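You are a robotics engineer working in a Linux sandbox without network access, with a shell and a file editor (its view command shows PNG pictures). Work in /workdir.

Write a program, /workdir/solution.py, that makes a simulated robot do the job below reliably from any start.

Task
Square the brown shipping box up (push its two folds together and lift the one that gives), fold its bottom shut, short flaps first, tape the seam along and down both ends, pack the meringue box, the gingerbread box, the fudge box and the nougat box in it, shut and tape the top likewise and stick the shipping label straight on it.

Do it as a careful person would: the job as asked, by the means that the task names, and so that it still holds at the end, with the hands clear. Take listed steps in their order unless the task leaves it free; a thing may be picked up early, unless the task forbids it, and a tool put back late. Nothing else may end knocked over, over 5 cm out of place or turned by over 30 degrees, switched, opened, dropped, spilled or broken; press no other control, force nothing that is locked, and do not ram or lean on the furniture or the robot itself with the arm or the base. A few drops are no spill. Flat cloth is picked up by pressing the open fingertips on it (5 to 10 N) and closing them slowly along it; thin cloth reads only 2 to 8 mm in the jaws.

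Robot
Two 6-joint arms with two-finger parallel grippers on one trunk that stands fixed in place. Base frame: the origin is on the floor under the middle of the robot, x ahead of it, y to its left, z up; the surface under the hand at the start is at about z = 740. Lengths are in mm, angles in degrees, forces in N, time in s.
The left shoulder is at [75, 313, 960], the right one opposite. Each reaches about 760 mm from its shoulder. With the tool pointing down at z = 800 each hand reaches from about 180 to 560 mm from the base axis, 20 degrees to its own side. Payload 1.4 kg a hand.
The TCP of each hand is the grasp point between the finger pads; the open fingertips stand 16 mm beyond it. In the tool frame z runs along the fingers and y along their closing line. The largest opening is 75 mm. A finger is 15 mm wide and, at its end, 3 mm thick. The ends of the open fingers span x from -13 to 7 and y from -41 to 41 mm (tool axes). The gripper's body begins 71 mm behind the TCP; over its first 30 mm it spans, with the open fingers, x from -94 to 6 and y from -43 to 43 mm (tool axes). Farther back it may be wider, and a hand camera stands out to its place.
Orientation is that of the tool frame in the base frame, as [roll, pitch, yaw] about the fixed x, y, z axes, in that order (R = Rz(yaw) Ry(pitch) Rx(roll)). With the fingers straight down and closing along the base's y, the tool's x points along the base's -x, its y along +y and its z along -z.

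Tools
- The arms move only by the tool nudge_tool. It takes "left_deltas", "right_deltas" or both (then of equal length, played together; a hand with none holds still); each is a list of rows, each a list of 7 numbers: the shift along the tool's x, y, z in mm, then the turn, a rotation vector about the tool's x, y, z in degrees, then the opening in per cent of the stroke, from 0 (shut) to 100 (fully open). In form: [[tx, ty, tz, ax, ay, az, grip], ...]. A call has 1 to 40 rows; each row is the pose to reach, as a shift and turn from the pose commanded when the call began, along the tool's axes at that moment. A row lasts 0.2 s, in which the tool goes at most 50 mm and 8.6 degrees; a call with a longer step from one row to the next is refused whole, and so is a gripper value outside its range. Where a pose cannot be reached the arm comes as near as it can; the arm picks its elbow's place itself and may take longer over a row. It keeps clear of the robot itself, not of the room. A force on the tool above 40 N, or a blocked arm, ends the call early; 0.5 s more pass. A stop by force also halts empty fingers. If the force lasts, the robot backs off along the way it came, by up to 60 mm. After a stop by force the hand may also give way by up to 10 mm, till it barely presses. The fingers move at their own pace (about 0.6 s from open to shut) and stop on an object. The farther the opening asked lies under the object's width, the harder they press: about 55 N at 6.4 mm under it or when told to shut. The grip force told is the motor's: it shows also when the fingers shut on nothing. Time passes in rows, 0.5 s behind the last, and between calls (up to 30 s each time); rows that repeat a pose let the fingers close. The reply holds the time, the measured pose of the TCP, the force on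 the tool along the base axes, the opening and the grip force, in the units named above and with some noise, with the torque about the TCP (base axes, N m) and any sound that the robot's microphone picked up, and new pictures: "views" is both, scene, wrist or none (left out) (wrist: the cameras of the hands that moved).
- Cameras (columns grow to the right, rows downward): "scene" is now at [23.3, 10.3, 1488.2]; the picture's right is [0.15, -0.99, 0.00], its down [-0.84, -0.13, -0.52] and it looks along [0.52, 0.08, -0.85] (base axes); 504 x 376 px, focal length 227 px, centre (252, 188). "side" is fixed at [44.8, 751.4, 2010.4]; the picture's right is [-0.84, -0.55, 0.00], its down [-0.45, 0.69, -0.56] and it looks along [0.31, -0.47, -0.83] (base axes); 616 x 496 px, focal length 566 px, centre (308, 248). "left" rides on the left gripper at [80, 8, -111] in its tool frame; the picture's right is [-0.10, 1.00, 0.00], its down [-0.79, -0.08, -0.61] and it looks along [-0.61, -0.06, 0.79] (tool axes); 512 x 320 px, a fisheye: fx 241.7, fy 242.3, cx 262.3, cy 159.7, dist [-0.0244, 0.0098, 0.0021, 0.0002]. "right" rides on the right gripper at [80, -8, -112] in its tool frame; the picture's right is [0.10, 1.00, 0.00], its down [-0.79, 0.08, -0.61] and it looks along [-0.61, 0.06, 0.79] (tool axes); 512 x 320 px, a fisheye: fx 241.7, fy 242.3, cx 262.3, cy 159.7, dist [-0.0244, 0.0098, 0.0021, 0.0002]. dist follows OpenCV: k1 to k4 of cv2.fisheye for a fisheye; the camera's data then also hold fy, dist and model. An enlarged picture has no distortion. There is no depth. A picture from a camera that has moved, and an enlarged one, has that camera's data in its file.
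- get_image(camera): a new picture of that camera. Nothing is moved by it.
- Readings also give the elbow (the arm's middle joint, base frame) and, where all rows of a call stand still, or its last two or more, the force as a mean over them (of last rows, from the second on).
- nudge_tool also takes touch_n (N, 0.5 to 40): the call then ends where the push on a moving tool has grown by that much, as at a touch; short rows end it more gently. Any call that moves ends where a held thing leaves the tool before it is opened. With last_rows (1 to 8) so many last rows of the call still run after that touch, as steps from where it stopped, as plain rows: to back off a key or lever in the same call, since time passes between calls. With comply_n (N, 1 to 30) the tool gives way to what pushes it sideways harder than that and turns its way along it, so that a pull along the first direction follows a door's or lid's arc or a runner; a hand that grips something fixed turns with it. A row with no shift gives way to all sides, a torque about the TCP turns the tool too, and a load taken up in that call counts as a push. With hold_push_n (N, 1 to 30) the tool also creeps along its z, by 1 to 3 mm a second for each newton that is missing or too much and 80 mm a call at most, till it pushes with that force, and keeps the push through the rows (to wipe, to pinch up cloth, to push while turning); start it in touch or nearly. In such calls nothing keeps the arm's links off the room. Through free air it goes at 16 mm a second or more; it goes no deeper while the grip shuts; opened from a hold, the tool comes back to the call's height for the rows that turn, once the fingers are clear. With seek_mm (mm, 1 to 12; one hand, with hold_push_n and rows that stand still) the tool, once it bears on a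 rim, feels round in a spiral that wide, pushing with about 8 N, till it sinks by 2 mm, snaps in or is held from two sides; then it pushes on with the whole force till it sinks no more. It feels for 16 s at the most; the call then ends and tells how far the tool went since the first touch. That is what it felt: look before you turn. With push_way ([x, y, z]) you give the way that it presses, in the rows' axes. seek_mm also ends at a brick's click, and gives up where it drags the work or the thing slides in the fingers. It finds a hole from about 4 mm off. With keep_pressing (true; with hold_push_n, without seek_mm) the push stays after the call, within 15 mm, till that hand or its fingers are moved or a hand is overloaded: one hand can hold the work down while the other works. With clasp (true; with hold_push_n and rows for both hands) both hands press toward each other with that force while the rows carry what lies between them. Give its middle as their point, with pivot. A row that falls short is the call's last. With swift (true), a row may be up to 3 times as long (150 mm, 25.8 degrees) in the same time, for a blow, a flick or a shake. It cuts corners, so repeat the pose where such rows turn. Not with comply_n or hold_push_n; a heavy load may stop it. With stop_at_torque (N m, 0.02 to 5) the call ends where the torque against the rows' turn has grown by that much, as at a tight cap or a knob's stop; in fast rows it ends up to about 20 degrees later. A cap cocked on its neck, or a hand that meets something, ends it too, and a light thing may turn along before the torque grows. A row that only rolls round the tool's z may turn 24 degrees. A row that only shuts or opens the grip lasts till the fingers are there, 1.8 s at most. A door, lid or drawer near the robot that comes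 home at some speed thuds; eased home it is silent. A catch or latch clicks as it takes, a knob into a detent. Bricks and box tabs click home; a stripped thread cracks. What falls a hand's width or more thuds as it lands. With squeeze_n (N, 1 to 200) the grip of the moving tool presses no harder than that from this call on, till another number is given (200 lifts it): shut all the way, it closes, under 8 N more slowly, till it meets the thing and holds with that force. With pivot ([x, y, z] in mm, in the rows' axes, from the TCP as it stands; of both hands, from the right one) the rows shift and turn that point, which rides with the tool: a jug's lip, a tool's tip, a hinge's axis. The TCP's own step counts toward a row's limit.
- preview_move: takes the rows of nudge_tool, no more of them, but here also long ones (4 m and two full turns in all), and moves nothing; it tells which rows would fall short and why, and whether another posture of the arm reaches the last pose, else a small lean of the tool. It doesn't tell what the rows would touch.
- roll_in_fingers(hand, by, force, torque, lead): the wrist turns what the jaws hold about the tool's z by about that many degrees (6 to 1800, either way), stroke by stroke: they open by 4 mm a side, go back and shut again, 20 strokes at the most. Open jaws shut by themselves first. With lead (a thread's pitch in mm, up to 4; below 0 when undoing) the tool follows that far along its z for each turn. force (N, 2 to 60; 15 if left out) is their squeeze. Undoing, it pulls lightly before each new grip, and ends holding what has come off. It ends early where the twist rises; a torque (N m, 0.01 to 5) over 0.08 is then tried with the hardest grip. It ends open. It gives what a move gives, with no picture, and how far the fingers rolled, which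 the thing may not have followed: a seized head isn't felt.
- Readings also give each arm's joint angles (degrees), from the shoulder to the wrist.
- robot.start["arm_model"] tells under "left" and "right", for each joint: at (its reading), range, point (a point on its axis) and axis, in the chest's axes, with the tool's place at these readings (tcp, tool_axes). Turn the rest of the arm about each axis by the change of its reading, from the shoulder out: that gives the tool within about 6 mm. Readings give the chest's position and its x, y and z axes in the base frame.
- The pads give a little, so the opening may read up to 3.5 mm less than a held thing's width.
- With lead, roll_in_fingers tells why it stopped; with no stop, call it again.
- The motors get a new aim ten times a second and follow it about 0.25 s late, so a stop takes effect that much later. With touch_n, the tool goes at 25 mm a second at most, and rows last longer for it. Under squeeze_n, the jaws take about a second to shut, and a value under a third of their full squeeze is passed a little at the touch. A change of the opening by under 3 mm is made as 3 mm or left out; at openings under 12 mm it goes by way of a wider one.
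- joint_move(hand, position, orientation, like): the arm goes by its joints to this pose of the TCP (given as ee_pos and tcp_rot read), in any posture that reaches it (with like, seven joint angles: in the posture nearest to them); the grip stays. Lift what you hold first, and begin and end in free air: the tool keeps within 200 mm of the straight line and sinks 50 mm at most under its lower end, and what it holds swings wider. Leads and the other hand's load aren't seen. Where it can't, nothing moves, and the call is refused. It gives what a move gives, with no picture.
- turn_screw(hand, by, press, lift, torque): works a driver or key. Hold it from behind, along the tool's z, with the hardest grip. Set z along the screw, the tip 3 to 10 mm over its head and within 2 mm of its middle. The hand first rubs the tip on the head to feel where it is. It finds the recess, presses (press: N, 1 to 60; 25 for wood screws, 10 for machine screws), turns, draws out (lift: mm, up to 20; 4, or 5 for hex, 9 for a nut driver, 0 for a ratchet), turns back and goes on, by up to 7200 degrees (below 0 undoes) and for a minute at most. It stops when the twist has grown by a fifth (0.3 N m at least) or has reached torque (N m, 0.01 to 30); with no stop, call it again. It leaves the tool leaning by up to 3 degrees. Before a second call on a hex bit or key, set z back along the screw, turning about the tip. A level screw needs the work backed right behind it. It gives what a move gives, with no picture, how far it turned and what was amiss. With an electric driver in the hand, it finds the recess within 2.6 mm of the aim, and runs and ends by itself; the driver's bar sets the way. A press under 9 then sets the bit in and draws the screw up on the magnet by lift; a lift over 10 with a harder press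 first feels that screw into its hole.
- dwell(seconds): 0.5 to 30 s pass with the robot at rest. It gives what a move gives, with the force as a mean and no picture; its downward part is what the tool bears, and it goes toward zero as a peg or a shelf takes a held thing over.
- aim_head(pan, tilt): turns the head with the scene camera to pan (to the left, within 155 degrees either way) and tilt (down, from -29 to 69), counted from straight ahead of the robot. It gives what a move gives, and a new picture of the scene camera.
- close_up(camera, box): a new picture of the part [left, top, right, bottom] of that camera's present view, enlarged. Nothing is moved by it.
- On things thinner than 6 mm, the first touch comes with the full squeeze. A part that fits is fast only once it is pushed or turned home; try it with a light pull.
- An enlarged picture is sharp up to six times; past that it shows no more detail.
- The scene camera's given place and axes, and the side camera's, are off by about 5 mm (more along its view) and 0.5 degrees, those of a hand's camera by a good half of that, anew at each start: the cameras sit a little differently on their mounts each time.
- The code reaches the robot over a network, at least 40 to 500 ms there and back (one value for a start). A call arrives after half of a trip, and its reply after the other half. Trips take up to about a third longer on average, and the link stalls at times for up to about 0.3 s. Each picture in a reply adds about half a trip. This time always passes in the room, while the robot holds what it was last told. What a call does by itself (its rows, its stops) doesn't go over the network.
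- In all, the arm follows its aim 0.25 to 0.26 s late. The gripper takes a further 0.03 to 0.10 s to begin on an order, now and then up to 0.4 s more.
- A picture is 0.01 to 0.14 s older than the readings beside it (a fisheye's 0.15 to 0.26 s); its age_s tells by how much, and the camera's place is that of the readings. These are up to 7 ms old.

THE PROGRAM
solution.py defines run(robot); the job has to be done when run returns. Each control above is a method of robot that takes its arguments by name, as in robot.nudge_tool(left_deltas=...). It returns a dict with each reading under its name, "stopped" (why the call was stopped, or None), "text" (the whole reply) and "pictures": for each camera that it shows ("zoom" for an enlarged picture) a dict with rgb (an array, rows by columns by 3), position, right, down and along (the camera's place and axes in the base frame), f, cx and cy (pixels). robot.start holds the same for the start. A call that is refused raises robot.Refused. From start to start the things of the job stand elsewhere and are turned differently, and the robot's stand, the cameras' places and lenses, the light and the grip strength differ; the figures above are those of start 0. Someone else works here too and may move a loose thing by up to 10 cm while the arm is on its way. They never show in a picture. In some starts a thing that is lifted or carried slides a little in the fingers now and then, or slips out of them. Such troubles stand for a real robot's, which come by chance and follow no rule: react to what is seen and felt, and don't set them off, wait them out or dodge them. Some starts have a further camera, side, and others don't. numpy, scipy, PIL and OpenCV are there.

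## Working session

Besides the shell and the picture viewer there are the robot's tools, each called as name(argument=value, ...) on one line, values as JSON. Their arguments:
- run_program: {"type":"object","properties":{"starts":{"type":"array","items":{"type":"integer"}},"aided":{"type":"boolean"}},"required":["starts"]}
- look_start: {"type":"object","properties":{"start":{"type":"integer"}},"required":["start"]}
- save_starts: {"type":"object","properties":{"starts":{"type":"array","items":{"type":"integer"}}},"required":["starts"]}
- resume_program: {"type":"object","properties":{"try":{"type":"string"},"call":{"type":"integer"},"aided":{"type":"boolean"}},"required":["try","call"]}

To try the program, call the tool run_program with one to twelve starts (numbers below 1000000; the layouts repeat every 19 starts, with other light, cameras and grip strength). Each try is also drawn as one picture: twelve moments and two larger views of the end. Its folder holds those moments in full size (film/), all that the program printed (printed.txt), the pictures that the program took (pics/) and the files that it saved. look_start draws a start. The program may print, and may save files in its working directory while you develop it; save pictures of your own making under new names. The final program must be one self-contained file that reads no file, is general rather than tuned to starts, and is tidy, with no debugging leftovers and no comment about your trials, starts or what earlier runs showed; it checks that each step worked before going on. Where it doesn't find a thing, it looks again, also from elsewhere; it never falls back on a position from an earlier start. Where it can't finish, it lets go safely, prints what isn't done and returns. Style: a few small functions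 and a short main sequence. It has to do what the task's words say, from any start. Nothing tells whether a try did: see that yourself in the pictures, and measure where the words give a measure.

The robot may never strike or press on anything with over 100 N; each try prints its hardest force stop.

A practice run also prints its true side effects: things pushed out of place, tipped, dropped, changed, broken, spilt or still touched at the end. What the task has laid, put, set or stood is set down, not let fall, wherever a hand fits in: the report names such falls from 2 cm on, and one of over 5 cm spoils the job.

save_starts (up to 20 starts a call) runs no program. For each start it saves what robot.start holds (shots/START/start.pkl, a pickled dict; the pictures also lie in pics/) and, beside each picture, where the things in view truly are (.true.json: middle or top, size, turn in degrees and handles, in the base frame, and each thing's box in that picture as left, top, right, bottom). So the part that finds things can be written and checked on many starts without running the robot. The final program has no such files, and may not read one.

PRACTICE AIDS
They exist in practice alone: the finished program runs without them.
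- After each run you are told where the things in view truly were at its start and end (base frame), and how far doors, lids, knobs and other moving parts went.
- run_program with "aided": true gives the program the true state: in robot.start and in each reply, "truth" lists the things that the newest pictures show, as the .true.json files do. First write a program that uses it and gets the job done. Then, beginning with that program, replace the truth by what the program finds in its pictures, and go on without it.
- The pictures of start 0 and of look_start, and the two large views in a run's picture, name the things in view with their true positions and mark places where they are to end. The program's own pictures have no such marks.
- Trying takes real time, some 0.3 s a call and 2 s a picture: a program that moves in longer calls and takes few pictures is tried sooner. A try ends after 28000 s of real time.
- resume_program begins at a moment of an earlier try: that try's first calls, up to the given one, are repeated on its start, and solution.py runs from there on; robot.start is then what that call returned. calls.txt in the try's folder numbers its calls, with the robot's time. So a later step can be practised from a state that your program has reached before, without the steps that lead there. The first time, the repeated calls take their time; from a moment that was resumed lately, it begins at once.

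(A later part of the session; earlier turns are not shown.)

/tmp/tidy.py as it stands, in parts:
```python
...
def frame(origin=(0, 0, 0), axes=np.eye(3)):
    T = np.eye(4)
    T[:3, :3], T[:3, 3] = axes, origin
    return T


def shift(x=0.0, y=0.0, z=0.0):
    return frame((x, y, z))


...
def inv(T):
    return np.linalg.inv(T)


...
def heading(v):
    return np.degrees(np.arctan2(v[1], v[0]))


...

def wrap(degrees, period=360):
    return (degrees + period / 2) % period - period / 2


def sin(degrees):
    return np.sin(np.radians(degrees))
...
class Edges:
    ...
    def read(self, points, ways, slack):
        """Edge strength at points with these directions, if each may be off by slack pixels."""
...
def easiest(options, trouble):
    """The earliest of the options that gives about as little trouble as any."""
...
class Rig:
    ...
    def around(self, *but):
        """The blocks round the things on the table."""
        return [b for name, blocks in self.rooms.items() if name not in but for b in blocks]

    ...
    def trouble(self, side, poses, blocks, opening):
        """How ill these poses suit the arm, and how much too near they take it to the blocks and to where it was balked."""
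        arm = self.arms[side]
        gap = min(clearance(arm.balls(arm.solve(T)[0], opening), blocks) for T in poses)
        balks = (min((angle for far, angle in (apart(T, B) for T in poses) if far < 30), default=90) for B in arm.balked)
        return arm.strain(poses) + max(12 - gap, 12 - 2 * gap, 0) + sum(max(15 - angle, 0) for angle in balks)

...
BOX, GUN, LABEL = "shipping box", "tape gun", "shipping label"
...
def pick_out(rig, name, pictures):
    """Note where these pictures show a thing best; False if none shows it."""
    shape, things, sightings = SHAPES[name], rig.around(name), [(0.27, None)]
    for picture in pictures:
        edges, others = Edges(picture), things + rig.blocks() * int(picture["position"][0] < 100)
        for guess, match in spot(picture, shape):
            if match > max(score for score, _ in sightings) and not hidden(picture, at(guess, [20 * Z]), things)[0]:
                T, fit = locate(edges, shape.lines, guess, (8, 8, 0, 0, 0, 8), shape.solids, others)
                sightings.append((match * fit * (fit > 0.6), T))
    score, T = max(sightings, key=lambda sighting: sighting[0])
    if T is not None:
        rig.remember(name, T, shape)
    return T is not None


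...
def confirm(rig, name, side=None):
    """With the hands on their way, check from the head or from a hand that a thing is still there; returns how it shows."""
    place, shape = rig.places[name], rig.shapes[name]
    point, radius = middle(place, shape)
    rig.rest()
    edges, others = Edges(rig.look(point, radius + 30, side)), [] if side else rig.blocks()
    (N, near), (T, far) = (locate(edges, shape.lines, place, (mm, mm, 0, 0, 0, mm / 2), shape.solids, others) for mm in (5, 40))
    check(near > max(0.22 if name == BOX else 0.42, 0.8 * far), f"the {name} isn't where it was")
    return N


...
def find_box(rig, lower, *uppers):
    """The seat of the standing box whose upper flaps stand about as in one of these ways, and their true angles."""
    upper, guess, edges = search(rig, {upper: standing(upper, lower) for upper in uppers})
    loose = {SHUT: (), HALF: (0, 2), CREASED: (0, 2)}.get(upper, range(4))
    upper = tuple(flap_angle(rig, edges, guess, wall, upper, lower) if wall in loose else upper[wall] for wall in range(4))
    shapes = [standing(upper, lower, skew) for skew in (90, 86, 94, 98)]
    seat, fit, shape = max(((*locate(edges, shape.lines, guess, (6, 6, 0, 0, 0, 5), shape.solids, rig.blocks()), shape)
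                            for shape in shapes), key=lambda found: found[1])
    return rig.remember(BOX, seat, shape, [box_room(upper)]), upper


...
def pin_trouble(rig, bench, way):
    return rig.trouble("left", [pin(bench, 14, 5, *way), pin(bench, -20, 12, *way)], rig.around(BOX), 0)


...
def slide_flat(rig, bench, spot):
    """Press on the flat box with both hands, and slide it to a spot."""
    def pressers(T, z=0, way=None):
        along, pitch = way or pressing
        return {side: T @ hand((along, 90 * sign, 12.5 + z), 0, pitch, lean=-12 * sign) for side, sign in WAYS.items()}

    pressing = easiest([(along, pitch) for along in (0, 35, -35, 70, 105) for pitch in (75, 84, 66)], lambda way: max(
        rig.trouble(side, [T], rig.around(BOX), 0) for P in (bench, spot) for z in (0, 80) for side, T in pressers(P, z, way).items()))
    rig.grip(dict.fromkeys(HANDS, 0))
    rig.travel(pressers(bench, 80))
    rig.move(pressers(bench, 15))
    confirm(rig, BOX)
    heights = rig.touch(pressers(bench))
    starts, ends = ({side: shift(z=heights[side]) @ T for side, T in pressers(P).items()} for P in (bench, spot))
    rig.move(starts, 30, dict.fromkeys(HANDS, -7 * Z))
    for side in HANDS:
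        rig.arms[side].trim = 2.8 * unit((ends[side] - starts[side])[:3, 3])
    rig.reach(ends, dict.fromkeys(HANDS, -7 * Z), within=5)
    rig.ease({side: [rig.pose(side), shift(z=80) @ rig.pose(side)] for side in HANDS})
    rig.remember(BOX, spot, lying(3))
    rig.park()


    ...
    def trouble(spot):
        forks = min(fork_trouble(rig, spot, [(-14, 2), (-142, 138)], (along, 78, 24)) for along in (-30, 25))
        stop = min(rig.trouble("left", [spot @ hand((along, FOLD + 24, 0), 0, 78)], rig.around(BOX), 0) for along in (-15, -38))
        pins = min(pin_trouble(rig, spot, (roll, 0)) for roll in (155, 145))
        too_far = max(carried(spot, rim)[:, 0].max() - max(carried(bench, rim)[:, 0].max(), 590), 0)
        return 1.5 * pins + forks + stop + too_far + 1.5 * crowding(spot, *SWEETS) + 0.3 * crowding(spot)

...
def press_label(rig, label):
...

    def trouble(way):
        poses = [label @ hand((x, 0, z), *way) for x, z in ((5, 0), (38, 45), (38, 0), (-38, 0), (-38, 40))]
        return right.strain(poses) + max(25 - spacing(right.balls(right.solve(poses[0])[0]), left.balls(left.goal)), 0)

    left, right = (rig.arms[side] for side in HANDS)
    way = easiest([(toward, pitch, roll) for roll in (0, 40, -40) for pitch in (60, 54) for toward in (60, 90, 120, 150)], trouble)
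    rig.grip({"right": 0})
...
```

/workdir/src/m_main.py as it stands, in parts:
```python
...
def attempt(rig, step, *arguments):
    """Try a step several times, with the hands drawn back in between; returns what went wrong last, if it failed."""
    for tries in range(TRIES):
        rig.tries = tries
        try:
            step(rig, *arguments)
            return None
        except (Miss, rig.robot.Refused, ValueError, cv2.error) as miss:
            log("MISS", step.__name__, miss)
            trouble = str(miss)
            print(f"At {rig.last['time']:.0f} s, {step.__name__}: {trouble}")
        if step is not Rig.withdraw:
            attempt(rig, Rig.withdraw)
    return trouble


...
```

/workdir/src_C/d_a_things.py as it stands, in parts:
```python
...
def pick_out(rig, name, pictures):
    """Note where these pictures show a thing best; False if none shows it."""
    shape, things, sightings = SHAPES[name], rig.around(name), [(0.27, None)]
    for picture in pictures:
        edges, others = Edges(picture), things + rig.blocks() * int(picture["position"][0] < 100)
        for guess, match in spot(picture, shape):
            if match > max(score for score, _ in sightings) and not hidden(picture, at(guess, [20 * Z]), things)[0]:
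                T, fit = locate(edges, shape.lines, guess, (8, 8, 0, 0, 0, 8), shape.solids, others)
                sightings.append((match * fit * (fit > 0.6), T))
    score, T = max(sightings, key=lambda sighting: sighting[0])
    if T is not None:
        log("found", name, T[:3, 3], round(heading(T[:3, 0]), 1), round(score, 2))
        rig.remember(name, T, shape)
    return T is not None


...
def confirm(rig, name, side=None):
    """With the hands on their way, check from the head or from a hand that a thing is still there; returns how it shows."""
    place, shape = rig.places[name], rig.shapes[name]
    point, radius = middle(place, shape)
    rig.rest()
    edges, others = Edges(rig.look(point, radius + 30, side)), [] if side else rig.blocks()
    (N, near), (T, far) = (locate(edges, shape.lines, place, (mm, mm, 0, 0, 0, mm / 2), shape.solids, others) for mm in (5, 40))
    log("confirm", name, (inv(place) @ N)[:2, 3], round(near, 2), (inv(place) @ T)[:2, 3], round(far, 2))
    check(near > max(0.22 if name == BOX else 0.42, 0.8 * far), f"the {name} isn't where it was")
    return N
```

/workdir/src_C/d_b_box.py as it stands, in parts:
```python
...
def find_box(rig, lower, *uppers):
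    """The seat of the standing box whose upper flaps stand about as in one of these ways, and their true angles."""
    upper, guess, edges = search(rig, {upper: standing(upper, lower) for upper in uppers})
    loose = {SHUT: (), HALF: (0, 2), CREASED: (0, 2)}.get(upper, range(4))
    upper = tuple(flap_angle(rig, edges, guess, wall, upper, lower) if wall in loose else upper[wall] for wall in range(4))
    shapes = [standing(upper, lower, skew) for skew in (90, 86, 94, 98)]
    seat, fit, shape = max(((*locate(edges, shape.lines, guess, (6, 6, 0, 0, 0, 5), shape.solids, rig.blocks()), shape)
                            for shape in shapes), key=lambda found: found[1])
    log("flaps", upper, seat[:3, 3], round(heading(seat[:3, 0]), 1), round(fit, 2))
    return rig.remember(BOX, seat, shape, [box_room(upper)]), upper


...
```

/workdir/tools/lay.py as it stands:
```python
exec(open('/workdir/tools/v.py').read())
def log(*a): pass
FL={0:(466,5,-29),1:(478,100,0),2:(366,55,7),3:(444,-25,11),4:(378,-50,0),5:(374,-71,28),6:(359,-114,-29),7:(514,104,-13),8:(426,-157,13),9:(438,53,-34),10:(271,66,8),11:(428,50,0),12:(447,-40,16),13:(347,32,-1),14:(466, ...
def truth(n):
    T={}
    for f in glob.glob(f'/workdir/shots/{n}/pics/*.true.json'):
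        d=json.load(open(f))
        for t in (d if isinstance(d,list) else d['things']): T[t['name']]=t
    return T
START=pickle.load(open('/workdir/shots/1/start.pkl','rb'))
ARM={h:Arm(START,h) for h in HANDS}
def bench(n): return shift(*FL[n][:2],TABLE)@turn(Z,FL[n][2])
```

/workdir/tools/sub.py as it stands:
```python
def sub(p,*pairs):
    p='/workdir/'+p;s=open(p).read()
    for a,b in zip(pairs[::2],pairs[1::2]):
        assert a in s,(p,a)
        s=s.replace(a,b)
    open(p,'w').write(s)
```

```bash
cd /workdir && cat > tools/lint.py <<'EOF'
import ast,sys,re,collections
src=open(sys.argv[1]).read();t=ast.parse(src)
loads=collections.Counter(n.id for n in ast.walk(t) if isinstance(n,ast.Name) and isinstance(n.ctx,ast.Load))
attrs=collections.Counter(n.attr for n in ast.walk(t) if isinstance(n,ast.Attribute) and isinstance(n.ctx,ast.Load))
import builtins
defined=set(dir(builtins))
for n in ast.walk(t):
    if isinstance(n,ast.Name) and not isinstance(n.ctx,ast.Load): defined.add(n.id)
    if isinstance(n,(ast.FunctionDef,ast.ClassDef)):
        defined.add(n.name)
        if not loads[n.name] and not attrs[n.name] and n.name not in('run','__init__'): print('unused def',n.name)
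    if isinstance(n,ast.arg): defined.add(n.arg)
    if isinstance(n,ast.alias): defined.add(n.asname or n.name)
    if isinstance(n,ast.ExceptHandler): defined.add(n.name)
    if isinstance(n,ast.Attribute) and isinstance(n.ctx,ast.Store) and not attrs[n.attr]: print('unused attr',n.attr)
print('undefined',set(loads)-defined)
for n in t.body:
    if isinstance(n,ast.Assign):
        for m in ast.walk(n):
            if isinstance(m,ast.Name) and isinstance(m.ctx,ast.Store) and not loads[m.id]: print('unused const',m.id)
for f in ast.walk(t):
    if isinstance(f,ast.FunctionDef):
        L={n.id for n in ast.walk(f) if isinstance(n,ast.Name) and isinstance(n.ctx,ast.Load)}
        S={n.id for n in ast.walk(f) if isinstance(n,ast.Name) and isinstance(n.ctx,ast.Store)}|{n.arg for n in ast.walk(f) if isinstance(n,ast.arg)}
        if S-L-{'_','self'}: print(f.name,'unused',S-L-{'_','self'})
EOF
python3 tools/lint.py /tmp/tidy.py; sed -n '1115p;1175p;1193p;1959p' /tmp/tidy.py; grep -n -B3 -A2 "^# -----" /tmp/tidy.py | head -60; ls -la /workdir
```

```text
unused def wrap
undefined set()
spot unused {'score'}
confirm unused {'T'}
find_box unused {'fit'}
        rig.trouble(side, [T], rig.around(BOX), 0) for P in (bench, spot) for z in (0, 80) for side, T in pressers(P, z, way).items()))
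    pinning = easiest([(roll, lean) for roll in (155, 150, 145, 140) for lean in (0, 8)], lambda way: pin_trouble(rig, bench, way))
    rig.ease({"left": [rig.goal("left"), shift(z=100) @ rig.goal("left") @ shift(z=-20)], "right": [off, shift(z=100) @ off]}, 80)
    way = easiest([(toward, pitch, roll) for roll in (0, 40, -40) for pitch in (60, 54) for toward in (60, 90, 120, 150)], trouble)
13-CORNERS = np.array([(x, y, z) for x in (-1, 1) for y in (-1, 1) for z in (-1, 1)])
14-
15-
16:# ---------------------------------------------------------------- geometry
17-
18-def unit(v):
--
94-    return [(T @ B, half) for B, half in blocks]
95-
96-
97:# ---------------------------------------------------------------- pictures
98-
99-def project(picture, points):
--
212-    return guess @ frame(found[:3]) @ turn(found[3:], 1), fit.max()
213-
214-
215:# ---------------------------------------------------------------- the arms
216-
217-JOINTS = [0, 1, 3, 4, 5, 6]                           # the readings that belong to real joints
--
716-        return [block(np.eye(4), (0, -420, 0), (168, 420, 835))] + [b for arm in self.arms.values() for b in arm.blocks()]
717-
718-
719:# ---------------------------------------------------------------- calibration
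720-
721-def finger_corners(side, opening):
--
787-    check(fit_arm(rig.arms[side], views), f"the {side} fingertips can't be made out")
788-
789-
790:# ---------------------------------------------------------------- finding things
791-
792-# A shape has edges, blocks that fill it, patches of colour, the height of its frame when it lies about,
--
913-    return N
914-
915-
916:# ---------------------------------------------------------------- the box
917-
918-# The box's frame: x along the seam, y across it, z out of the end that is worked on.
--
1070-    return shift(x, easiest((-5, 5, -15, 15, -25, 25, -35, 35, -45), crowded), TABLE + height) @ turn(Z, yaw)
1071-
1072-
1073:# ---------------------------------------------------------------- squaring up
1074-
1075-SKEWS = (3, 90, 20, 50, 84, 96, 72, 61, 40, 30, 11)
--
1253-        check(find_lying(rig, SKEWS)[1] > 80, "the box doesn't stay square")
1254-
1255-
1256:# ---------------------------------------------------------------- turning the box over
1257-
1258-def clasping(seat, right, along, height, gap=0):
--
1341-    find_box(rig, SHUT, OPEN)
1342-
1343-
1344:# ---------------------------------------------------------------- the flaps
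total 204
drwxr-xr-x  15 agent agent   4096 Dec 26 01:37 .
drwxr-xr-x  22 root  root    4096 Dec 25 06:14 ..
drwxr-xr-x   2 agent agent   4096 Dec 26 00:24 __pycache__
drwxr-xr-x   2 agent agent   4096 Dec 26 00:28 cache
-rwxr-xr-x   1 agent agent    209 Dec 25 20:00 d.sh
drwxr-xr-x   2 agent agent   4096 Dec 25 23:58 exp
-rwxr-xr-x   1 agent agent    236 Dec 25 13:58 l.sh
-rwxr-xr-x   1 agent agent    289 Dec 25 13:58 m.sh
-rwxr-xr-x   1 agent agent    249 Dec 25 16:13 mk.sh
drwxr-xr-x   2 agent agent   4096 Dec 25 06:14 pics
drwxr-xr-x 220 agent agent  12288 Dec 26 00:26 runs
drwxr-xr-x  21 agent agent   4096 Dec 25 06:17 shots
-rw-r--r--   1 agent agent 105184 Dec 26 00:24 solution.py
drwxr-xr-x   2 agent agent   4096 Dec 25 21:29 src
drwxr-xr-x   2 agent agent   4096 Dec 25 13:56 src_0
drwxr-xr-x   2 agent agent   4096 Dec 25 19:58 src_098
drwxr-xr-x   2 agent agent   4096 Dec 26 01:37 src_C
drwxr-xr-x   3 agent agent   4096 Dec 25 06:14 start0
drwxr-xr-x   2 agent agent   4096 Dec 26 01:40 tools
drwxr-xr-x   2 agent agent   4096 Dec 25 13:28 view
```

```bash
cd /workdir && cat > /tmp/e4.py <<'EOF'
exec(open('/workdir/tools/sub.py').read())
sub('src/a_geom.py','''def wrap(degrees, period=360):
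    return (degrees + period / 2) % period - period / 2


''','')
sub('src/d_a_things.py','(N, near), (T, far) =','(T, near), (_, far) =')
sub('src/d_a_things.py','''(inv(place) @ N)[:2, 3], round(near, 2), (inv(place) @ T)[:2, 3], round(far, 2))''','''(inv(place) @ T)[:2, 3], round(near, 2), round(far, 2))''')
sub('src/d_a_things.py','''    return N''','''    return T''')
sub('src/d_a_things.py','''    score, T = max(sightings, key=lambda sighting: sighting[0])
''','''    T = max(sightings, key=lambda sighting: sighting[0])[1]
''')
sub('src/d_a_things.py',''', 1), round(score, 2))''',''', 1))''')
sub('src/d_b_box.py','seat, fit, shape = max(((','seat, _, shape = max(((')
sub('src/d_b_box.py','''round(heading(seat[:3, 0]), 1), round(fit, 2))
    return rig''','''round(heading(seat[:3, 0]), 1))
    return rig''')
sub('src/m_main.py','''f"At {rig.last['time']:.0f} s, {step.__name__}: {trouble}"''','''f"Trouble at {rig.last['time']:.0f} s: {trouble}."''')
sub('src/e_square.py','''    pressing = easiest([(along, pitch) for along in (0, 35, -35, 70, 105) for pitch in (75, 84, 66)], lambda way: max(
        rig.trouble(side, [T], rig.around(BOX), 0) for P in (bench, spot) for z in (0, 80) for side, T in pressers(P, z, way).items()))
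''','''    def trouble(way):
        poses = [pose for P in (bench, spot) for z in (0, 80) for pose in pressers(P, z, way).items()]
        return max(rig.trouble(side, [T], rig.around(BOX), 0) for side, T in poses)

    pressing = easiest([(along, pitch) for along in (0, 35, -35, 70, 105) for pitch in (75, 84, 66)], trouble)
''')
sub('src/e_square.py','''    pinning = easiest([(roll, lean) for roll in (155, 150, 145, 140) for lean in (0, 8)], lambda way: pin_trouble(rig, bench, way))
''','''    ways = [(roll, lean) for roll in (155, 150, 145, 140) for lean in (0, 8)]
    pinning = easiest(ways, lambda way: pin_trouble(rig, bench, way))
''')
sub('src/e_square.py','''shift(z=-20)], "right": [off, shift(z=100) @ off]}, 80)''','''shift(z=-20)],
              "right": [off, shift(z=100) @ off]}, 80)''')
sub('src/k_label.py','''    way = easiest([(toward, pitch, roll) for roll in (0, 40, -40) for pitch in (60, 54) for toward in (60, 90, 120, 150)], trouble)
''','''    ways = [(toward, pitch, roll) for roll in (0, 40, -40) for pitch in (60, 54) for toward in (60, 90, 120, 150)]
    way = easiest(ways, trouble)
''')
EOF
python3 /tmp/e4.py; grep -n "wrap(" tools/*.py exp/dev.py | head -3; python3 tools/strip.py /tmp/tidy.py; python3 tools/lint.py /tmp/tidy.py; cat tools/dry.py | head -70; tail -62 /tmp/tidy.py
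```

```text
undefined set()
spot unused {'score'}
exec(open('/workdir/tools/lay.py').read())
import collections,inspect,os
GUNS={6:(389,-410,18),7:(387,-248,20),8:(486,-410,-6),9:(413,-232,-4),12:(420,-330,0),17:(505,-290,0)}
for n in range(114,124):
    s,r,z,w,q=pickle.load(open(f'/workdir/runs/085_start{n}/out.pkl','rb'))
    if n%19 in GUNS:
        G=locate(Edges(z[2]),SHAPES[GUN].lines,spot(z[2],SHAPES[GUN])[0][0],(8,8,0,0,0,8),SHAPES[GUN].solids)[0];GUNS[n%19]=(*G[:2,3],heading(G[:3,0]))
EASEL=670
def layout(n):
    T=truth(n);L={}
    for k in SWEETS: L[k]=shift(*T[k]['centre'][:2],TABLE)@turn(Z,T[k]['yaw'])
    L[LABEL]=shift(*T[LABEL]['centre'])@turn(Z,T[LABEL]['yaw']+90)
    g=GUNS.get(n) or (*T['red tape gun']['handles'][0][:2],T['red tape gun']['yaw'])
    L[GUN]=shift(*g[:2],TABLE+29)@turn(Z,g[2]);return L
def dev(*a): pass
def unreach(*a): pass
def check(*a): pass
def confirm(rig,name,*a): return rig.places[name]
def find(rig,name): return rig.places[name]
def find_lying(rig,skews):
    if skews==SKEWS: return rig.places[BOX],(90 if rig.erected else 3)
    if skews[0]==55: rig.erected=True
    return rig.places[BOX],skews[0]
def search(rig,shapes): return (OPEN if OPEN in shapes else 96),rig.places[BOX],None
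def find_box(rig,lower,*ups):
    upper=ups[0] if len(ups)!=2 or ups[0]==SHUT else ups[1] if ups[1] in(HALF,CREASED) else ups[0]
    S=rig.places[BOX]@shift(z=TABLE+(LID if lower==SHUT else BRIM)-rig.places[BOX][2,3])
    return rig.remember(BOX,S,standing(upper,lower),[box_room(upper)]),upper
def see_gun(rig,side): return rig.pose(side)@inv(rig.arms[side].grasp)
def tape_gaps(rig,*a):
    rig.tg=getattr(rig,'tg',0)+(rig.step[1:5]=='turn');return 20*(rig.step[1:5]=='turn' and rig.tg>1)
def how_turned(rig):
    rig.ht=getattr(rig,'ht',-1)+1
    if rig.ht==1: rig.places[BOX]=rig.places[BOX]@shift(y=-13)
    return rig.ht,rig.places[BOX]
def label_shows(rig,g,s):
    rig.ls=getattr(rig,'ls',0)+1
    return g,0.7*(rig.ls>2)
class Dry(Rig):
    def __init__(s,n):
        s.robot=type('R',(),{'start':START});Rig.__init__(s,s.robot);s.erected=False;s.worst={};s.step='';s.notes=[]
        for a in s.arms.values(): a.read=a.goal=a.told=PARKED.copy()
        for k,T in layout(n).items(): s.remember(k,T,SHAPES[k])
        s.remember(BOX,bench(n),lying(3))
    def rest(s,*a): pass
    def take_up(s): pass
    def settle(s,*a): pass
    def bear(s,p,f): s.move(p);return dict.fromkeys(p,np.eye(4))
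    def touch(s,p): s.move(p);return dict.fromkeys(p,1)
    def grip(s,o,squeeze=0):
        for h,v in o.items(): s.arms[h].grip=v/.75
    def bad(s,k,v,lim):
        if v<lim:
            f=[f for f in inspect.stack(0) if 'src/' in f.filename and 'c_robot' not in f.filename][0]
            key=(s.step,k)
            if v<s.worst.get(key,(99,))[0]: s.worst[key]=(v,f'{f.function}:{f.lineno}')
    def play(s,commands,**o):
        for i in range(len(next(iter(commands.values())))):
            for h in commands: s.arms[h].read=QS[h].pop(0)
            B={h:a.balls(a.read) for h,a in s.arms.items()}
            for h in commands:
                a=s.arms[h];b=B[h]
                for k,bl in s.rooms.items():
                    if k not in(BOX,a.thing,s.target) or 0: s.bad(h[0]+'-'+k[:3],clearance(b,bl),6)
                s.bad(h[0]+'-easel',clearance(b,[block(shift(EASEL,0,TABLE)@turn(Y,30),(0,-450,0),(300,450,300))]),0)
                s.bad(h[0]+'-trunk',a.leeway(a.read),5)
                s.bad(h[0]+'-limit',np.minimum(a.read-a.limits[0],a.limits[1]-a.read).min(),2)
                s.bad(h[0]+'-table',(b[:,2]-b[:,3])[:len(b)-len(a.held)].min()-TABLE,-16)
            l,r=(B[h][:len(B[h])-len(s.arms[h].held)] for h in HANDS)
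            s.bad('arms',(np.linalg.norm(l[:,None,:3]-r[:,:3],axis=2)-l[:,3:]-r[:,3]).min(),10)

def look_round(rig):
    """Park the arms, learn the head's height over the table from the flat box, and find the things."""
    for side in HANDS:
        rig.anchor(side)
    rig.swing(dict.fromkeys(HANDS, PARKED))
    rig.camera = rig.note(rig.robot.aim_head(pan=0, tilt=55))["pictures"]["scene"]
    bench, _ = find_lying(rig, (3,))
    shape = lying(2)
    seen, _ = locate(Edges(rig.look(bench[:3, 3], 165)), shape.lines, bench, (12, 12, 18, 1, 1, 1), shape.solids, rig.blocks())
    rig.camera_error = shift(z=TABLE - seen[2, 3]) @ rig.camera_error
    pictures = survey(rig)
    for name in SHAPES:
        if not pick_out(rig, name, pictures):
            find(rig, name)


def closing(end, lower):
    return [(f"fold the {end}'s short flaps", fold_short, lower), (f"fold the {end}'s long flaps", fold_long, lower),
            (f"tape the {end}", tape, lower), ("put the tape gun back", put_gun)]


STEPS = [("find the things", look_round), *((f"calibrate the {side} arm", calibrate, side) for side in HANDS),
         ("square the box up", square_up), ("stand it bottom up", stand_up), *closing("bottom", OPEN),
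         ("turn the box over", turn_over), *((f"pack the {name}", pack, name) for name in SWEETS),
         *closing("top", SHUT), ("stick the label on", stick_label)]
TRIES = 6


def attempt(rig, step, *arguments):
    """Try a step several times, with the hands drawn back in between; returns what went wrong last, if it failed."""
    for tries in range(TRIES):
        rig.tries = tries
        try:
            step(rig, *arguments)
            return None
        except (Miss, rig.robot.Refused, ValueError, cv2.error) as miss:
            trouble = str(miss)
            print(f"Trouble at {rig.last['time']:.0f} s: {trouble}.")
        if step is not Rig.withdraw:
            attempt(rig, Rig.withdraw)
    return trouble


def empty_hands(rig):
    """Put back what the hands still carry."""
    for side, arm in rig.arms.items():
        if arm.thing in SWEETS:
            put_back(rig, side)
        if arm.thing == GUN:
            put_gun(rig)


def run(robot):
    rig = Rig(robot)
    for i, (name, step, *arguments) in enumerate(STEPS):
        trouble = attempt(rig, step, *arguments)
        if trouble:
            attempt(rig, empty_hands)
            print(f"Stopped, because {trouble}. Not done:", "; ".join(name for name, *_ in STEPS[i:]))
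            return
    print("The box is packed, taped and labelled.")
```

```bash
cd /workdir && (E=8 python3 tools/dry.py '[3]' 'range(3,19)' & E=8 python3 tools/dry.py '[12]' 'range(3,19)'; wait) 2>&1 | cut -c1-300; cp /tmp/tidy.py solution.py; cp /tmp/tidy.py exp/solution_D.py; cp -r src src_D
```

```text
12  ['0 0 0 0 0', '[455. -40.] 0.0 34 0', '0 0 0 0 0', '0 0 0 0 0', '18stick_  9']
3  ['0 0 0 0 0', '[470.  -1.] 0.0 19 0', '0 0 0 0 0', '0 0 0 0 0']
```

run_program(starts=[380,382,384,385,386,387,390,393,394,395,396,398])

```text
start 380: the program ran to its end; ended at 2427 s after 1284 calls; force stops 0; side effects: none; picture: runs/117_start380/film.png
truly, at the start (base frame, mm): brown shipping box middle [504.0, 75.0, 742.0], turned -119.0 degrees; meringue box middle [397.0, 285.0, 761.0], turned -116.0 degrees; brown shipping box inside top [465.0, 97.0, 824.0], turned -119.0 degrees; gingerbread box middle [386.0, 494.0, 757.0], turned -124.0 degrees; fudge box middle [631.0, -405.0, 755.0], turned 38.0 degrees; nougat box middle [439.0, -404.0, 754.0], turned -151.0 degrees; shipping label middle [512.0, 390.0, 815.0], turned -109.0 degrees; brown shipping box back bottom flap middle [346.0, -20.0, 751.0], turned to 0.0 degrees (shut 90.0, open 0.0); brown shipping box back wall middle [426.0, -65.0, 751.0], turned to 178.0 degrees (shut 90.0, open 0.0); brown shipping box left bottom flap middle [442.0, 144.0, 749.0], turned to 0.0 degrees (shut 90.0, open 0.0); brown shipping box front bottom flap middle [424.0, 119.0, 742.0], turned to 0.0 degrees (shut 90.0, open 0.0); brown shipping box back top flap middle [506.0, -109.0, 751.0], turned to 0.5 degrees (shut 90.0, open 0.0); brown shipping box left wall middle [518.0, 101.0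, 749.0], turned to 2.0 degrees (shut 90.0, open 0.0); label feeder middle [537.0, 382.0, 777.0], turned -109.0 degrees; red tape gun middle [566.0, -213.0, 769.0], turned -7.0 degrees; brown shipping box left top flap middle [595.0, 59.0, 749.0], turned to 0.0 degrees (shut 90.0, open 0.0)
truly, at the end (base frame, mm): brown shipping box middle [411.0, -87.0, 792.0], turned 156.0 degrees; meringue box middle [510.0, 0.0, 768.0], turned 158.0 degrees; brown shipping box inside top [444.0, -12.0, 748.0], turned 156.0 degrees; gingerbread box middle [479.0, -64.0, 764.0], turned 153.0 degrees; fudge box middle [370.0, -13.0, 762.0], turned 156.0 degrees; nougat box middle [408.0, 51.0, 761.0], turned -27.0 degrees; shipping label middle [464.0, 26.0, 845.0], turned -114.0 degrees; short toadstool stem middle [448.0, -620.0, 777.0], turned -90.0 degrees; label feeder middle [537.0, 382.0, 777.0], turned -109.0 degrees; tall toadstool stem middle [498.0, -670.0, 788.0], turned -90.0 degrees; short toadstool stem middle [448.0, -720.0, 777.0], turned -90.0 degrees; chocolate fir middle [548.0, -620.0, 795.0], turned -90.0 degrees; chocolate fir middle [548.0, -670.0, 795.0], turned -90.0 degrees; cake pillar middle [598.0, -620.0, 801.0], turned -90.0 degrees; drying block middle [523.0, -695.0, 754.0], turned -90.0 degrees; chocolate fir middle [548.0, -720.0, 795.0], turned -90.0 degrees
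truly, parts that move: brown shipping box back bottom flap turns from 90 (shut) to 0 (open) degrees: 0 at the start, -2.2 to 90.3 on the way, 90 at the end; brown shipping box back wall turns from 90 (shut) to 0 (open) degrees: 178 at the start, 45 to 178 on the way, 92.3 at the end; brown shipping box left bottom flap turns from 90 (shut) to 0 (open) degrees: 0 at the start, 0 to 133.8 on the way, 89.7 at the end; brown shipping box front bottom flap turns from 90 (shut) to 0 (open) degrees: 0 at the start, -1.4 to 90.3 on the way, 90 at the end; brown shipping box back top flap turns from 90 (shut) to 0 (open) degrees: 0.5 at the start, -1.2 to 90.3 on the way, 90.3 at the end; brown shipping box left wall turns from 90 (shut) to 0 (open) degrees: 2 at the start, 2 to 135 on the way, 87.6 at the end; brown shipping box left top flap turns from 90 (shut) to 0 (open) degrees: 0 at the start, -1.2 to 127.3 on the way, 90 at the end; brown shipping box front top flap turns from 90 (shut) to 0 (open) degrees: -0 at the start, -0.6 to 90.3 on the way, 90 at the end
Trouble at 250 s: the folds stay flat.
The box is packed, taped and labelled.

start 382: the program ran to its end; ended at 2368 s after 1204 calls; force stops 0; side effects: none; picture: runs/117_start382/film.png
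truly, at the start (base frame, mm): meringue box middle [298.0, 331.0, 761.0], turned 21.0 degrees; brown shipping box inside top [312.0, 129.0, 823.0], turned -83.0 degrees; gingerbread box middle [307.0, 452.0, 757.0], turned -174.0 degrees; fudge box middle [294.0, -393.0, 755.0], turned -6.0 degrees; nougat box middle [421.0, -422.0, 754.0], turned -126.0 degrees; shipping label middle [442.0, 362.0, 815.0], turned -109.0 degrees; brown shipping box left wall middle [352.0, 164.0, 748.0], turned to 2.0 degrees (shut 90.0, open 0.0); brown shipping box left bottom flap middle [266.0, 154.0, 748.0], turned to 0.0 degrees (shut 90.0, open 0.0); brown shipping box left top flap middle [439.0, 174.0, 748.0], turned to 0.0 degrees (shut 90.0, open 0.0); brown shipping box front bottom flap middle [265.0, 124.0, 742.0], turned to 0.0 degrees (shut 90.0, open 0.0); label feeder middle [467.0, 353.0, 777.0], turned -109.0 degrees; brown shipping box front top flap middle [447.0, 145.0, 742.0], turned to 0.0 degrees (shut 90.0, open 0.0); red tape gun middle [416.0, -233.0, 769.0], turned -13.0 degrees; short toadstool stem middle [348.0, -620.0, 777.0], turned -90.0 degrees; chocolate fir middle [448.0, -620.0, 795.0], turned -90.0 degrees; brown shipping box back wall middle [374.0, -24.0, 751.0], turned to 178.0 degrees (shut 90.0, open 0.0)
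truly, at the end (base frame, mm): brown shipping box middle [410.0, -85.0, 792.0], turned 155.0 degrees; meringue box middle [498.0, 7.0, 768.0], turned -28.0 degrees; brown shipping box inside top [444.0, -10.0, 748.0], turned 155.0 degrees; gingerbread box middle [465.0, -60.0, 764.0], turned 155.0 degrees; fudge box middle [376.0, -19.0, 762.0], turned 153.0 degrees; nougat box middle [404.0, 49.0, 761.0], turned -25.0 degrees; shipping label middle [464.0, 30.0, 845.0], turned -115.0 degrees; short toadstool stem middle [348.0, -620.0, 777.0], turned -90.0 degrees; chocolate fir middle [448.0, -620.0, 795.0], turned -90.0 degrees; tall toadstool stem middle [398.0, -670.0, 788.0], turned -90.0 degrees; label feeder middle [467.0, 353.0, 777.0], turned -109.0 degrees; chocolate fir middle [448.0, -670.0, 795.0], turned -90.0 degrees; short toadstool stem middle [348.0, -720.0, 777.0], turned -90.0 degrees; cake pillar middle [498.0, -620.0, 801.0], turned -90.0 degrees; cake pillar middle [498.0, -670.0, 801.0], turned -90.0 degrees; drying block middle [423.0, -695.0, 754.0], turned -90.0 degrees
truly, parts that move: brown shipping box left wall turns from 90 (shut) to 0 (open) degrees: 2 at the start, 2 to 135 on the way, 88.7 at the end; brown shipping box left bottom flap turns from 90 (shut) to 0 (open) degrees: 0 at the start, -0.5 to 133.9 on the way, 89.7 at the end; brown shipping box left top flap turns from 90 (shut) to 0 (open) degrees: 0 at the start, -1.8 to 127.3 on the way, 89.9 at the end; brown shipping box front bottom flap turns from 90 (shut) to 0 (open) degrees: 0 at the start, -0.9 to 90.3 on the way, 90 at the end; brown shipping box front top flap turns from 90 (shut) to 0 (open) degrees: 0 at the start, -2.8 to 90.3 on the way, 89.9 at the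 end; brown shipping box back wall turns from 90 (shut) to 0 (open) degrees: 178 at the start, 45 to 178 on the way, 91.3 at the end; brown shipping box back top flap turns from 90 (shut) to 0 (open) degrees: 0 at the start, -0.5 to 90.3 on the way, 90.1 at the end; brown shipping box right top flap turns from 90 (shut) to 0 (open) degrees: -0 at the start, -3.7 to 133.3 on the way, 89.9 at the end
Trouble at 304 s: the folds don't give.
The box is packed, taped and labelled.

start 384: the program ran to its end; ended at 2728 s after 1182 calls; force stops 0; side effects: none; picture: runs/117_start384/film.png
truly, at the start (base frame, mm): brown shipping box middle [378.0, 30.0, 742.0], turned -90.0 degrees; meringue box middle [373.0, 403.0, 761.0], turned 19.0 degrees; brown shipping box inside top [333.0, 30.0, 823.0], turned -90.0 degrees; gingerbread box middle [250.0, 234.0, 757.0], turned 72.0 degrees; fudge box middle [271.0, -542.0, 755.0], turned 149.0 degrees; nougat box middle [382.0, -527.0, 754.0], turned -5.0 degrees; shipping label middle [483.0, 250.0, 815.0], turned -90.0 degrees; brown shipping box left bottom flap middle [291.0, 60.0, 748.0], turned to 0.0 degrees (shut 90.0, open 0.0); red tape gun middle [386.0, -354.0, 769.0], turned -2.0 degrees; brown shipping box front bottom flap middle [287.0, 30.0, 742.0], turned to 0.0 degrees (shut 90.0, open 0.0); brown shipping box left wall middle [378.0, 60.0, 748.0], turned to 2.0 degrees (shut 90.0, open 0.0); short toadstool stem middle [348.0, -720.0, 777.0], turned -90.0 degrees; brown shipping box left top flap middle [465.0, 60.0, 748.0], turned to 0.0 degrees (shut 90.0, open 0.0); brown shipping box back bottom flap middle [287.0, -130.0, 751.0], turned to 0.0 degrees (shut 90.0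, open 0.0); brown shipping box front top flap middle [469.0, 30.0, 742.0], turned to 0.0 degrees (shut 90.0, open 0.0); chocolate fir middle [448.0, -720.0, 795.0], turned -90.0 degrees
truly, at the end (base frame, mm): brown shipping box middle [401.0, -80.0, 792.0], turned 156.0 degrees; meringue box middle [501.0, 3.0, 768.0], turned -25.0 degrees; brown shipping box inside top [435.0, -6.0, 748.0], turned 156.0 degrees; gingerbread box middle [462.0, -58.0, 764.0], turned -25.0 degrees; fudge box middle [369.0, -17.0, 762.0], turned -25.0 degrees; nougat box middle [403.0, 52.0, 761.0], turned 156.0 degrees; shipping label middle [455.0, 32.0, 845.0], turned -115.0 degrees; red tape gun middle [392.0, -343.0, 769.0], turned 0.0 degrees; short toadstool stem middle [348.0, -720.0, 777.0], turned -90.0 degrees; chocolate fir middle [448.0, -720.0, 795.0], turned -90.0 degrees; tall toadstool stem middle [398.0, -770.0, 788.0], turned -90.0 degrees; cake pillar middle [498.0, -720.0, 801.0], turned -90.0 degrees; label feeder middle [509.0, 250.0, 777.0], turned -90.0 degrees; chocolate fir middle [448.0, -770.0, 795.0], turned -90.0 degrees; short toadstool stem middle [348.0, -820.0, 777.0], turned -90.0 degrees; cake pillar middle [498.0, -770.0, 801.0], turned -90.0 degrees
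truly, parts that move: brown shipping box left bottom flap turns from 90 (shut) to 0 (open) degrees: 0 at the start, 0 to 127.8 on the way, 89.7 at the end; brown shipping box front bottom flap turns from 90 (shut) to 0 (open) degrees: 0 at the start, -1.1 to 90.3 on the way, 90 at the end; brown shipping box left wall turns from 90 (shut) to 0 (open) degrees: 2 at the start, 2 to 135 on the way, 89.3 at the end; brown shipping box left top flap turns from 90 (shut) to 0 (open) degrees: 0 at the start, -1.6 to 127.3 on the way, 89.9 at the end; brown shipping box back bottom flap turns from 90 (shut) to 0 (open) degrees: 0 at the start, -2 to 90.3 on the way, 90 at the end; brown shipping box front top flap turns from 90 (shut) to 0 (open) degrees: 0 at the start, -1.5 to 90.3 on the way, 89.9 at the end; brown shipping box right bottom flap turns from 90 (shut) to 0 (open) degrees: -0 at the start, -0 to 129.7 on the way, 89.7 at the end; brown shipping box back top flap turns from 90 (shut) to 0 (open) degrees: 0 at the start, -0.1 to 90.3 on the way, 90.2 at the end
Trouble at 2474 s: an arm can't get there.
The box is packed, taped and labelled.

start 385: the program ran to its end; ended at 2424 s after 1235 calls; force stops 0; side effects: none; picture: runs/117_start385/film.png
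truly, at the start (base frame, mm): brown shipping box middle [336.0, 0.0, 742.0], turned -62.0 degrees; meringue box middle [342.0, 211.0, 761.0], turned 19.0 degrees; brown shipping box inside top [297.0, -21.0, 823.0], turned -62.0 degrees; gingerbread box middle [320.0, 326.0, 757.0], turned 142.0 degrees; fudge box middle [308.0, -590.0, 755.0], turned -82.0 degrees; nougat box middle [519.0, -469.0, 754.0], turned -56.0 degrees; shipping label middle [543.0, 224.0, 815.0], turned -112.0 degrees; brown shipping box left wall middle [322.0, 27.0, 748.0], turned to 2.0 degrees (shut 90.0, open 0.0); brown shipping box left bottom flap middle [245.0, -14.0, 748.0], turned to 0.0 degrees (shut 90.0, open 0.0); brown shipping box front bottom flap middle [255.0, -43.0, 742.0], turned to 0.0 degrees (shut 90.0, open 0.0); brown shipping box left top flap middle [399.0, 68.0, 748.0], turned to 0.0 degrees (shut 90.0, open 0.0); brown shipping box front top flap middle [417.0, 43.0, 742.0], turned to 0.0 degrees (shut 90.0, open 0.0); brown shipping box back bottom flap middle [330.0, -184.0, 751.0], turned to 0.0 degrees (shut 90.0, open 0.0); brown shipping box back wall middle [411.0, -141.0, 751.0], turned to 178.0 degrees (shut 90.0, open 0.0); brown shipping box back top flap middle [491.0, -99.0, 751.0], turned to 0.0 degrees (shut 90.0, open 0.0); red tape gun middle [445.0, -322.0, 769.0], turned 2.0 degrees
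truly, at the end (base frame, mm): brown shipping box middle [411.0, -93.0, 792.0], turned 154.0 degrees; meringue box middle [500.0, -5.0, 768.0], turned -26.0 degrees; brown shipping box inside top [447.0, -20.0, 748.0], turned 154.0 degrees; gingerbread box middle [470.0, -71.0, 764.0], turned 155.0 degrees; fudge box middle [373.0, -28.0, 762.0], turned 155.0 degrees; nougat box middle [419.0, 40.0, 761.0], turned 153.0 degrees; shipping label middle [464.0, 19.0, 845.0], turned -116.0 degrees; short toadstool stem middle [348.0, -720.0, 777.0], turned -90.0 degrees; red tape gun middle [460.0, -326.0, 769.0], turned 4.0 degrees; chocolate fir middle [448.0, -720.0, 795.0], turned -90.0 degrees; tall toadstool stem middle [398.0, -770.0, 788.0], turned -90.0 degrees; cake pillar middle [498.0, -720.0, 801.0], turned -90.0 degrees; chocolate fir middle [448.0, -770.0, 795.0], turned -90.0 degrees; short toadstool stem middle [348.0, -820.0, 777.0], turned -90.0 degrees; cake pillar middle [498.0, -770.0, 801.0], turned -90.0 degrees; drying block middle [423.0, -795.0, 754.0], turned -90.0 degrees
truly, parts that move: brown shipping box left wall turns from 90 (shut) to 0 (open) degrees: 2 at the start, 2 to 135 on the way, 87.8 at the end; brown shipping box left bottom flap turns from 90 (shut) to 0 (open) degrees: 0 at the start, 0 to 132.9 on the way, 89.7 at the end; brown shipping box front bottom flap turns from 90 (shut) to 0 (open) degrees: 0 at the start, -0.5 to 90.3 on the way, 90 at the end; brown shipping box left top flap turns from 90 (shut) to 0 (open) degrees: 0 at the start, 0 to 127.3 on the way, 90 at the end; brown shipping box front top flap turns from 90 (shut) to 0 (open) degrees: 0 at the start, -2.1 to 90.3 on the way, 89.9 at the end; brown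 shipping box back bottom flap turns from 90 (shut) to 0 (open) degrees: 0 at the start, -2.1 to 90.3 on the way, 90 at the end; brown shipping box back wall turns from 90 (shut) to 0 (open) degrees: 178 at the start, 45 to 178 on the way, 92.2 at the end; brown shipping box back top flap turns from 90 (shut) to 0 (open) degrees: 0 at the start, -1.5 to 90.3 on the way, 90.3 at the end
Trouble at 697 s: stopped in row 15 (right hand): the held thing left the tool; the commanded pose is now the measured one.
Trouble at 1890 s: something is in the way of the left hand.
The box is packed, taped and labelled.

start 386: the program ran to its end; ended at 1664 s after 845 calls; force stops 0; side effects: none; picture: runs/117_start386/film.png
truly, at the start (base frame, mm): brown shipping box middle [397.0, -43.0, 742.0], turned -119.0 degrees; meringue box middle [255.0, 170.0, 761.0], turned -59.0 degrees; brown shipping box inside top [358.0, -22.0, 823.0], turned -119.0 degrees; gingerbread box middle [362.0, 192.0, 757.0], turned -64.0 degrees; fudge box middle [275.0, -572.0, 755.0], turned 156.0 degrees; nougat box middle [467.0, -554.0, 754.0], turned -60.0 degrees; shipping label middle [535.0, 182.0, 815.0], turned -105.0 degrees; brown shipping box back wall middle [320.0, -183.0, 751.0], turned to 178.0 degrees (shut 90.0, open 0.0); brown shipping box back top flap middle [400.0, -227.0, 751.0], turned to 0.0 degrees (shut 90.0, open 0.0); brown shipping box back bottom flap middle [240.0, -139.0, 751.0], turned to 0.0 degrees (shut 90.0, open 0.0); red tape gun middle [476.0, -370.0, 769.0], turned 16.0 degrees; brown shipping box front top flap middle [477.0, -87.0, 742.0], turned to 0.0 degrees (shut 90.0, open 0.0); brown shipping box left wall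 middle [412.0, -17.0, 748.0], turned to 2.0 degrees (shut 90.0, open 0.0); brown shipping box front bottom flap middle [317.0, 1.0, 742.0], turned to 0.0 degrees (shut 90.0, open 0.0); brown shipping box left top flap middle [488.0, -59.0, 748.0], turned to 0.0 degrees (shut 90.0, open 0.0); brown shipping box left bottom flap middle [335.0, 26.0, 748.0], turned to 0.0 degrees (shut 90.0, open 0.0)
truly, at the end (base frame, mm): brown shipping box middle [424.0, -51.0, 792.0], turned 137.0 degrees; meringue box middle [259.0, 180.0, 761.0], turned -56.0 degrees; brown shipping box inside top [480.0, 9.0, 748.0], turned 137.0 degrees; gingerbread box middle [362.0, 192.0, 757.0], turned -64.0 degrees; fudge box middle [275.0, -572.0, 755.0], turned 156.0 degrees; nougat box middle [467.0, -554.0, 754.0], turned -60.0 degrees; shipping label middle [535.0, 182.0, 815.0], turned -105.0 degrees; red tape gun middle [474.0, -371.0, 769.0], turned 17.0 degrees; short toadstool stem middle [348.0, -770.0, 777.0], turned -90.0 degrees; chocolate fir middle [448.0, -770.0, 795.0], turned -90.0 degrees; brown shipping box right top flap middle [395.0, 87.0, 880.0], turned to -0.6 degrees (shut 90.0, open 0.0); tall toadstool stem middle [398.0, -820.0, 788.0], turned -90.0 degrees; cake pillar middle [498.0, -770.0, 801.0], turned -90.0 degrees
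truly, parts that move: brown shipping box back wall turns from 90 (shut) to 0 (open) degrees: 178 at the start, 45 to 178 on the way, 92.4 at the end; brown shipping box back top flap turns from 90 (shut) to 0 (open) degrees: 0 at the start, -1.5 to 2.3 on the way, -1.2 at the end; brown shipping box back bottom flap turns from 90 (shut) to 0 (open) degrees: 0 at the start, -3.8 to 90.3 on the way, 89.6 at the end; brown shipping box front top flap turns from 90 (shut) to 0 (open) degrees: 0 at the start, -2.4 to 3 on the way, -0.3 at the end; brown shipping box left wall turns from 90 (shut) to 0 (open) degrees: 2 at the start, 2 to 135 on the way, 87.6 at the end; brown shipping box front bottom flap turns from 90 (shut) to 0 (open) degrees: 0 at the start, -1.5 to 90.3 on the way, 89.7 at the end; brown shipping box left top flap turns from 90 (shut) to 0 (open) degrees: 0 at the start, -0.8 to 0 on the way, -0.8 at the end; brown shipping box left bottom flap turns from 90 (shut) to 0 (open) degrees: 0 at the start, -1.3 to 133.9 on the way, 89.7 at the end
Trouble at 1352 s: something is in the way of the left hand.
Trouble at 1438 s: something is in the way of the left hand.
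Trouble at 1482 s: something is in the way of the left hand.
Trouble at 1499 s: something is in the way of the left hand.
Trouble at 1519 s: something is in the way of the left hand.
Trouble at 1636 s: something is in the way of the left hand.
Stopped, because something is in the way of the left hand. Not done: pack the meringue box; pack the gingerbread box; pack the fudge box; pack the nougat box; fold the top's short flaps; fold the top's long flaps; tape the top; put the tape gun back; stick the label on

start 387: the program ran to its end; ended at 4282 s after 2052 calls; force stops 0; side effects: none; picture: runs/117_start387/film.png
truly, at the start (base frame, mm): meringue box middle [358.0, 310.0, 761.0], turned -98.0 degrees; brown shipping box inside top [488.0, 192.0, 823.0], turned -103.0 degrees; gingerbread box middle [444.0, 474.0, 757.0], turned 68.0 degrees; fudge box middle [325.0, -419.0, 755.0], turned 121.0 degrees; nougat box middle [454.0, -434.0, 754.0], turned 166.0 degrees; shipping label middle [564.0, 388.0, 815.0], turned -98.0 degrees; brown shipping box left bottom flap middle [453.0, 231.0, 748.0], turned to 0.0 degrees (shut 90.0, open 0.0); brown shipping box front bottom flap middle [442.0, 202.0, 742.0], turned to 0.0 degrees (shut 90.0, open 0.0); short toadstool stem middle [398.0, -620.0, 777.0], turned -90.0 degrees; brown shipping box back bottom flap middle [408.0, 46.0, 751.0], turned to 0.0 degrees (shut 90.0, open 0.0); brown shipping box left wall middle [538.0, 212.0, 748.0], turned to 2.0 degrees (shut 90.0, open 0.0); chocolate fir middle [498.0, -620.0, 795.0], turned -90.0 degrees; brown shipping box right bottom flap middle [405.0, 16.0, 745.0], turned to -0.0 degrees (shut 90.0, open 0.0); tall toadstool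 stem middle [448.0, -670.0, 788.0], turned -90.0 degrees; red tape gun middle [470.0, -204.0, 769.0], turned 18.0 degrees; cake pillar middle [548.0, -620.0, 801.0], turned -90.0 degrees
truly, at the end (base frame, mm): brown shipping box middle [401.0, -43.0, 792.0], turned 154.0 degrees; meringue box middle [506.0, 37.0, 768.0], turned 153.0 degrees; brown shipping box inside top [438.0, 30.0, 748.0], turned 154.0 degrees; gingerbread box middle [470.0, -24.0, 764.0], turned -26.0 degrees; fudge box middle [366.0, 27.0, 762.0], turned -28.0 degrees; nougat box middle [402.0, 92.0, 761.0], turned -28.0 degrees; shipping label middle [458.0, 64.0, 845.0], turned -117.0 degrees; short toadstool stem middle [398.0, -620.0, 777.0], turned -90.0 degrees; tall toadstool stem middle [448.0, -670.0, 788.0], turned -90.0 degrees; chocolate fir middle [498.0, -620.0, 795.0], turned -90.0 degrees; short toadstool stem middle [398.0, -720.0, 777.0], turned -90.0 degrees; chocolate fir middle [498.0, -670.0, 795.0], turned -90.0 degrees; cake pillar middle [548.0, -620.0, 801.0], turned -90.0 degrees; drying block middle [473.0, -695.0, 754.0], turned -90.0 degrees; chocolate fir middle [498.0, -720.0, 795.0], turned -90.0 degrees; cake pillar middle [548.0, -670.0, 801.0], turned -90.0 degrees
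truly, parts that move: brown shipping box left bottom flap turns from 90 (shut) to 0 (open) degrees: 0 at the start, -0.1 to 133.2 on the way, 89.7 at the end; brown shipping box front bottom flap turns from 90 (shut) to 0 (open) degrees: 0 at the start, -2.3 to 90.3 on the way, 90 at the end; brown shipping box back bottom flap turns from 90 (shut) to 0 (open) degrees: 0 at the start, -2 to 90.4 on the way, 90 at the end; brown shipping box left wall turns from 90 (shut) to 0 (open) degrees: 2 at the start, 2 to 135 on the way, 89.6 at the end; brown shipping box right bottom flap turns from 90 (shut) to 0 (open) degrees: -0 at the start, -0 to 129.4 on the way, 89.7 at the end; brown shipping box back wall turns from 90 (shut) to 0 (open) degrees: 178 at the start, 45 to 178 on the way, 90.4 at the end; brown shipping box right wall turns from 90 (shut) to 0 (open) degrees: 2 at the start, 2 to 135 on the way, 89.6 at the end; brown shipping box back top flap turns from 90 (shut) to 0 (open) degrees: 0 at the start, -11.6 to 90.3 on the way, 90.3 at the end
Trouble at 250 s: the box slides from under the left hand.
Trouble at 392 s: the box slides from under the left hand.
Trouble at 1164 s: a finger has missed its flap.
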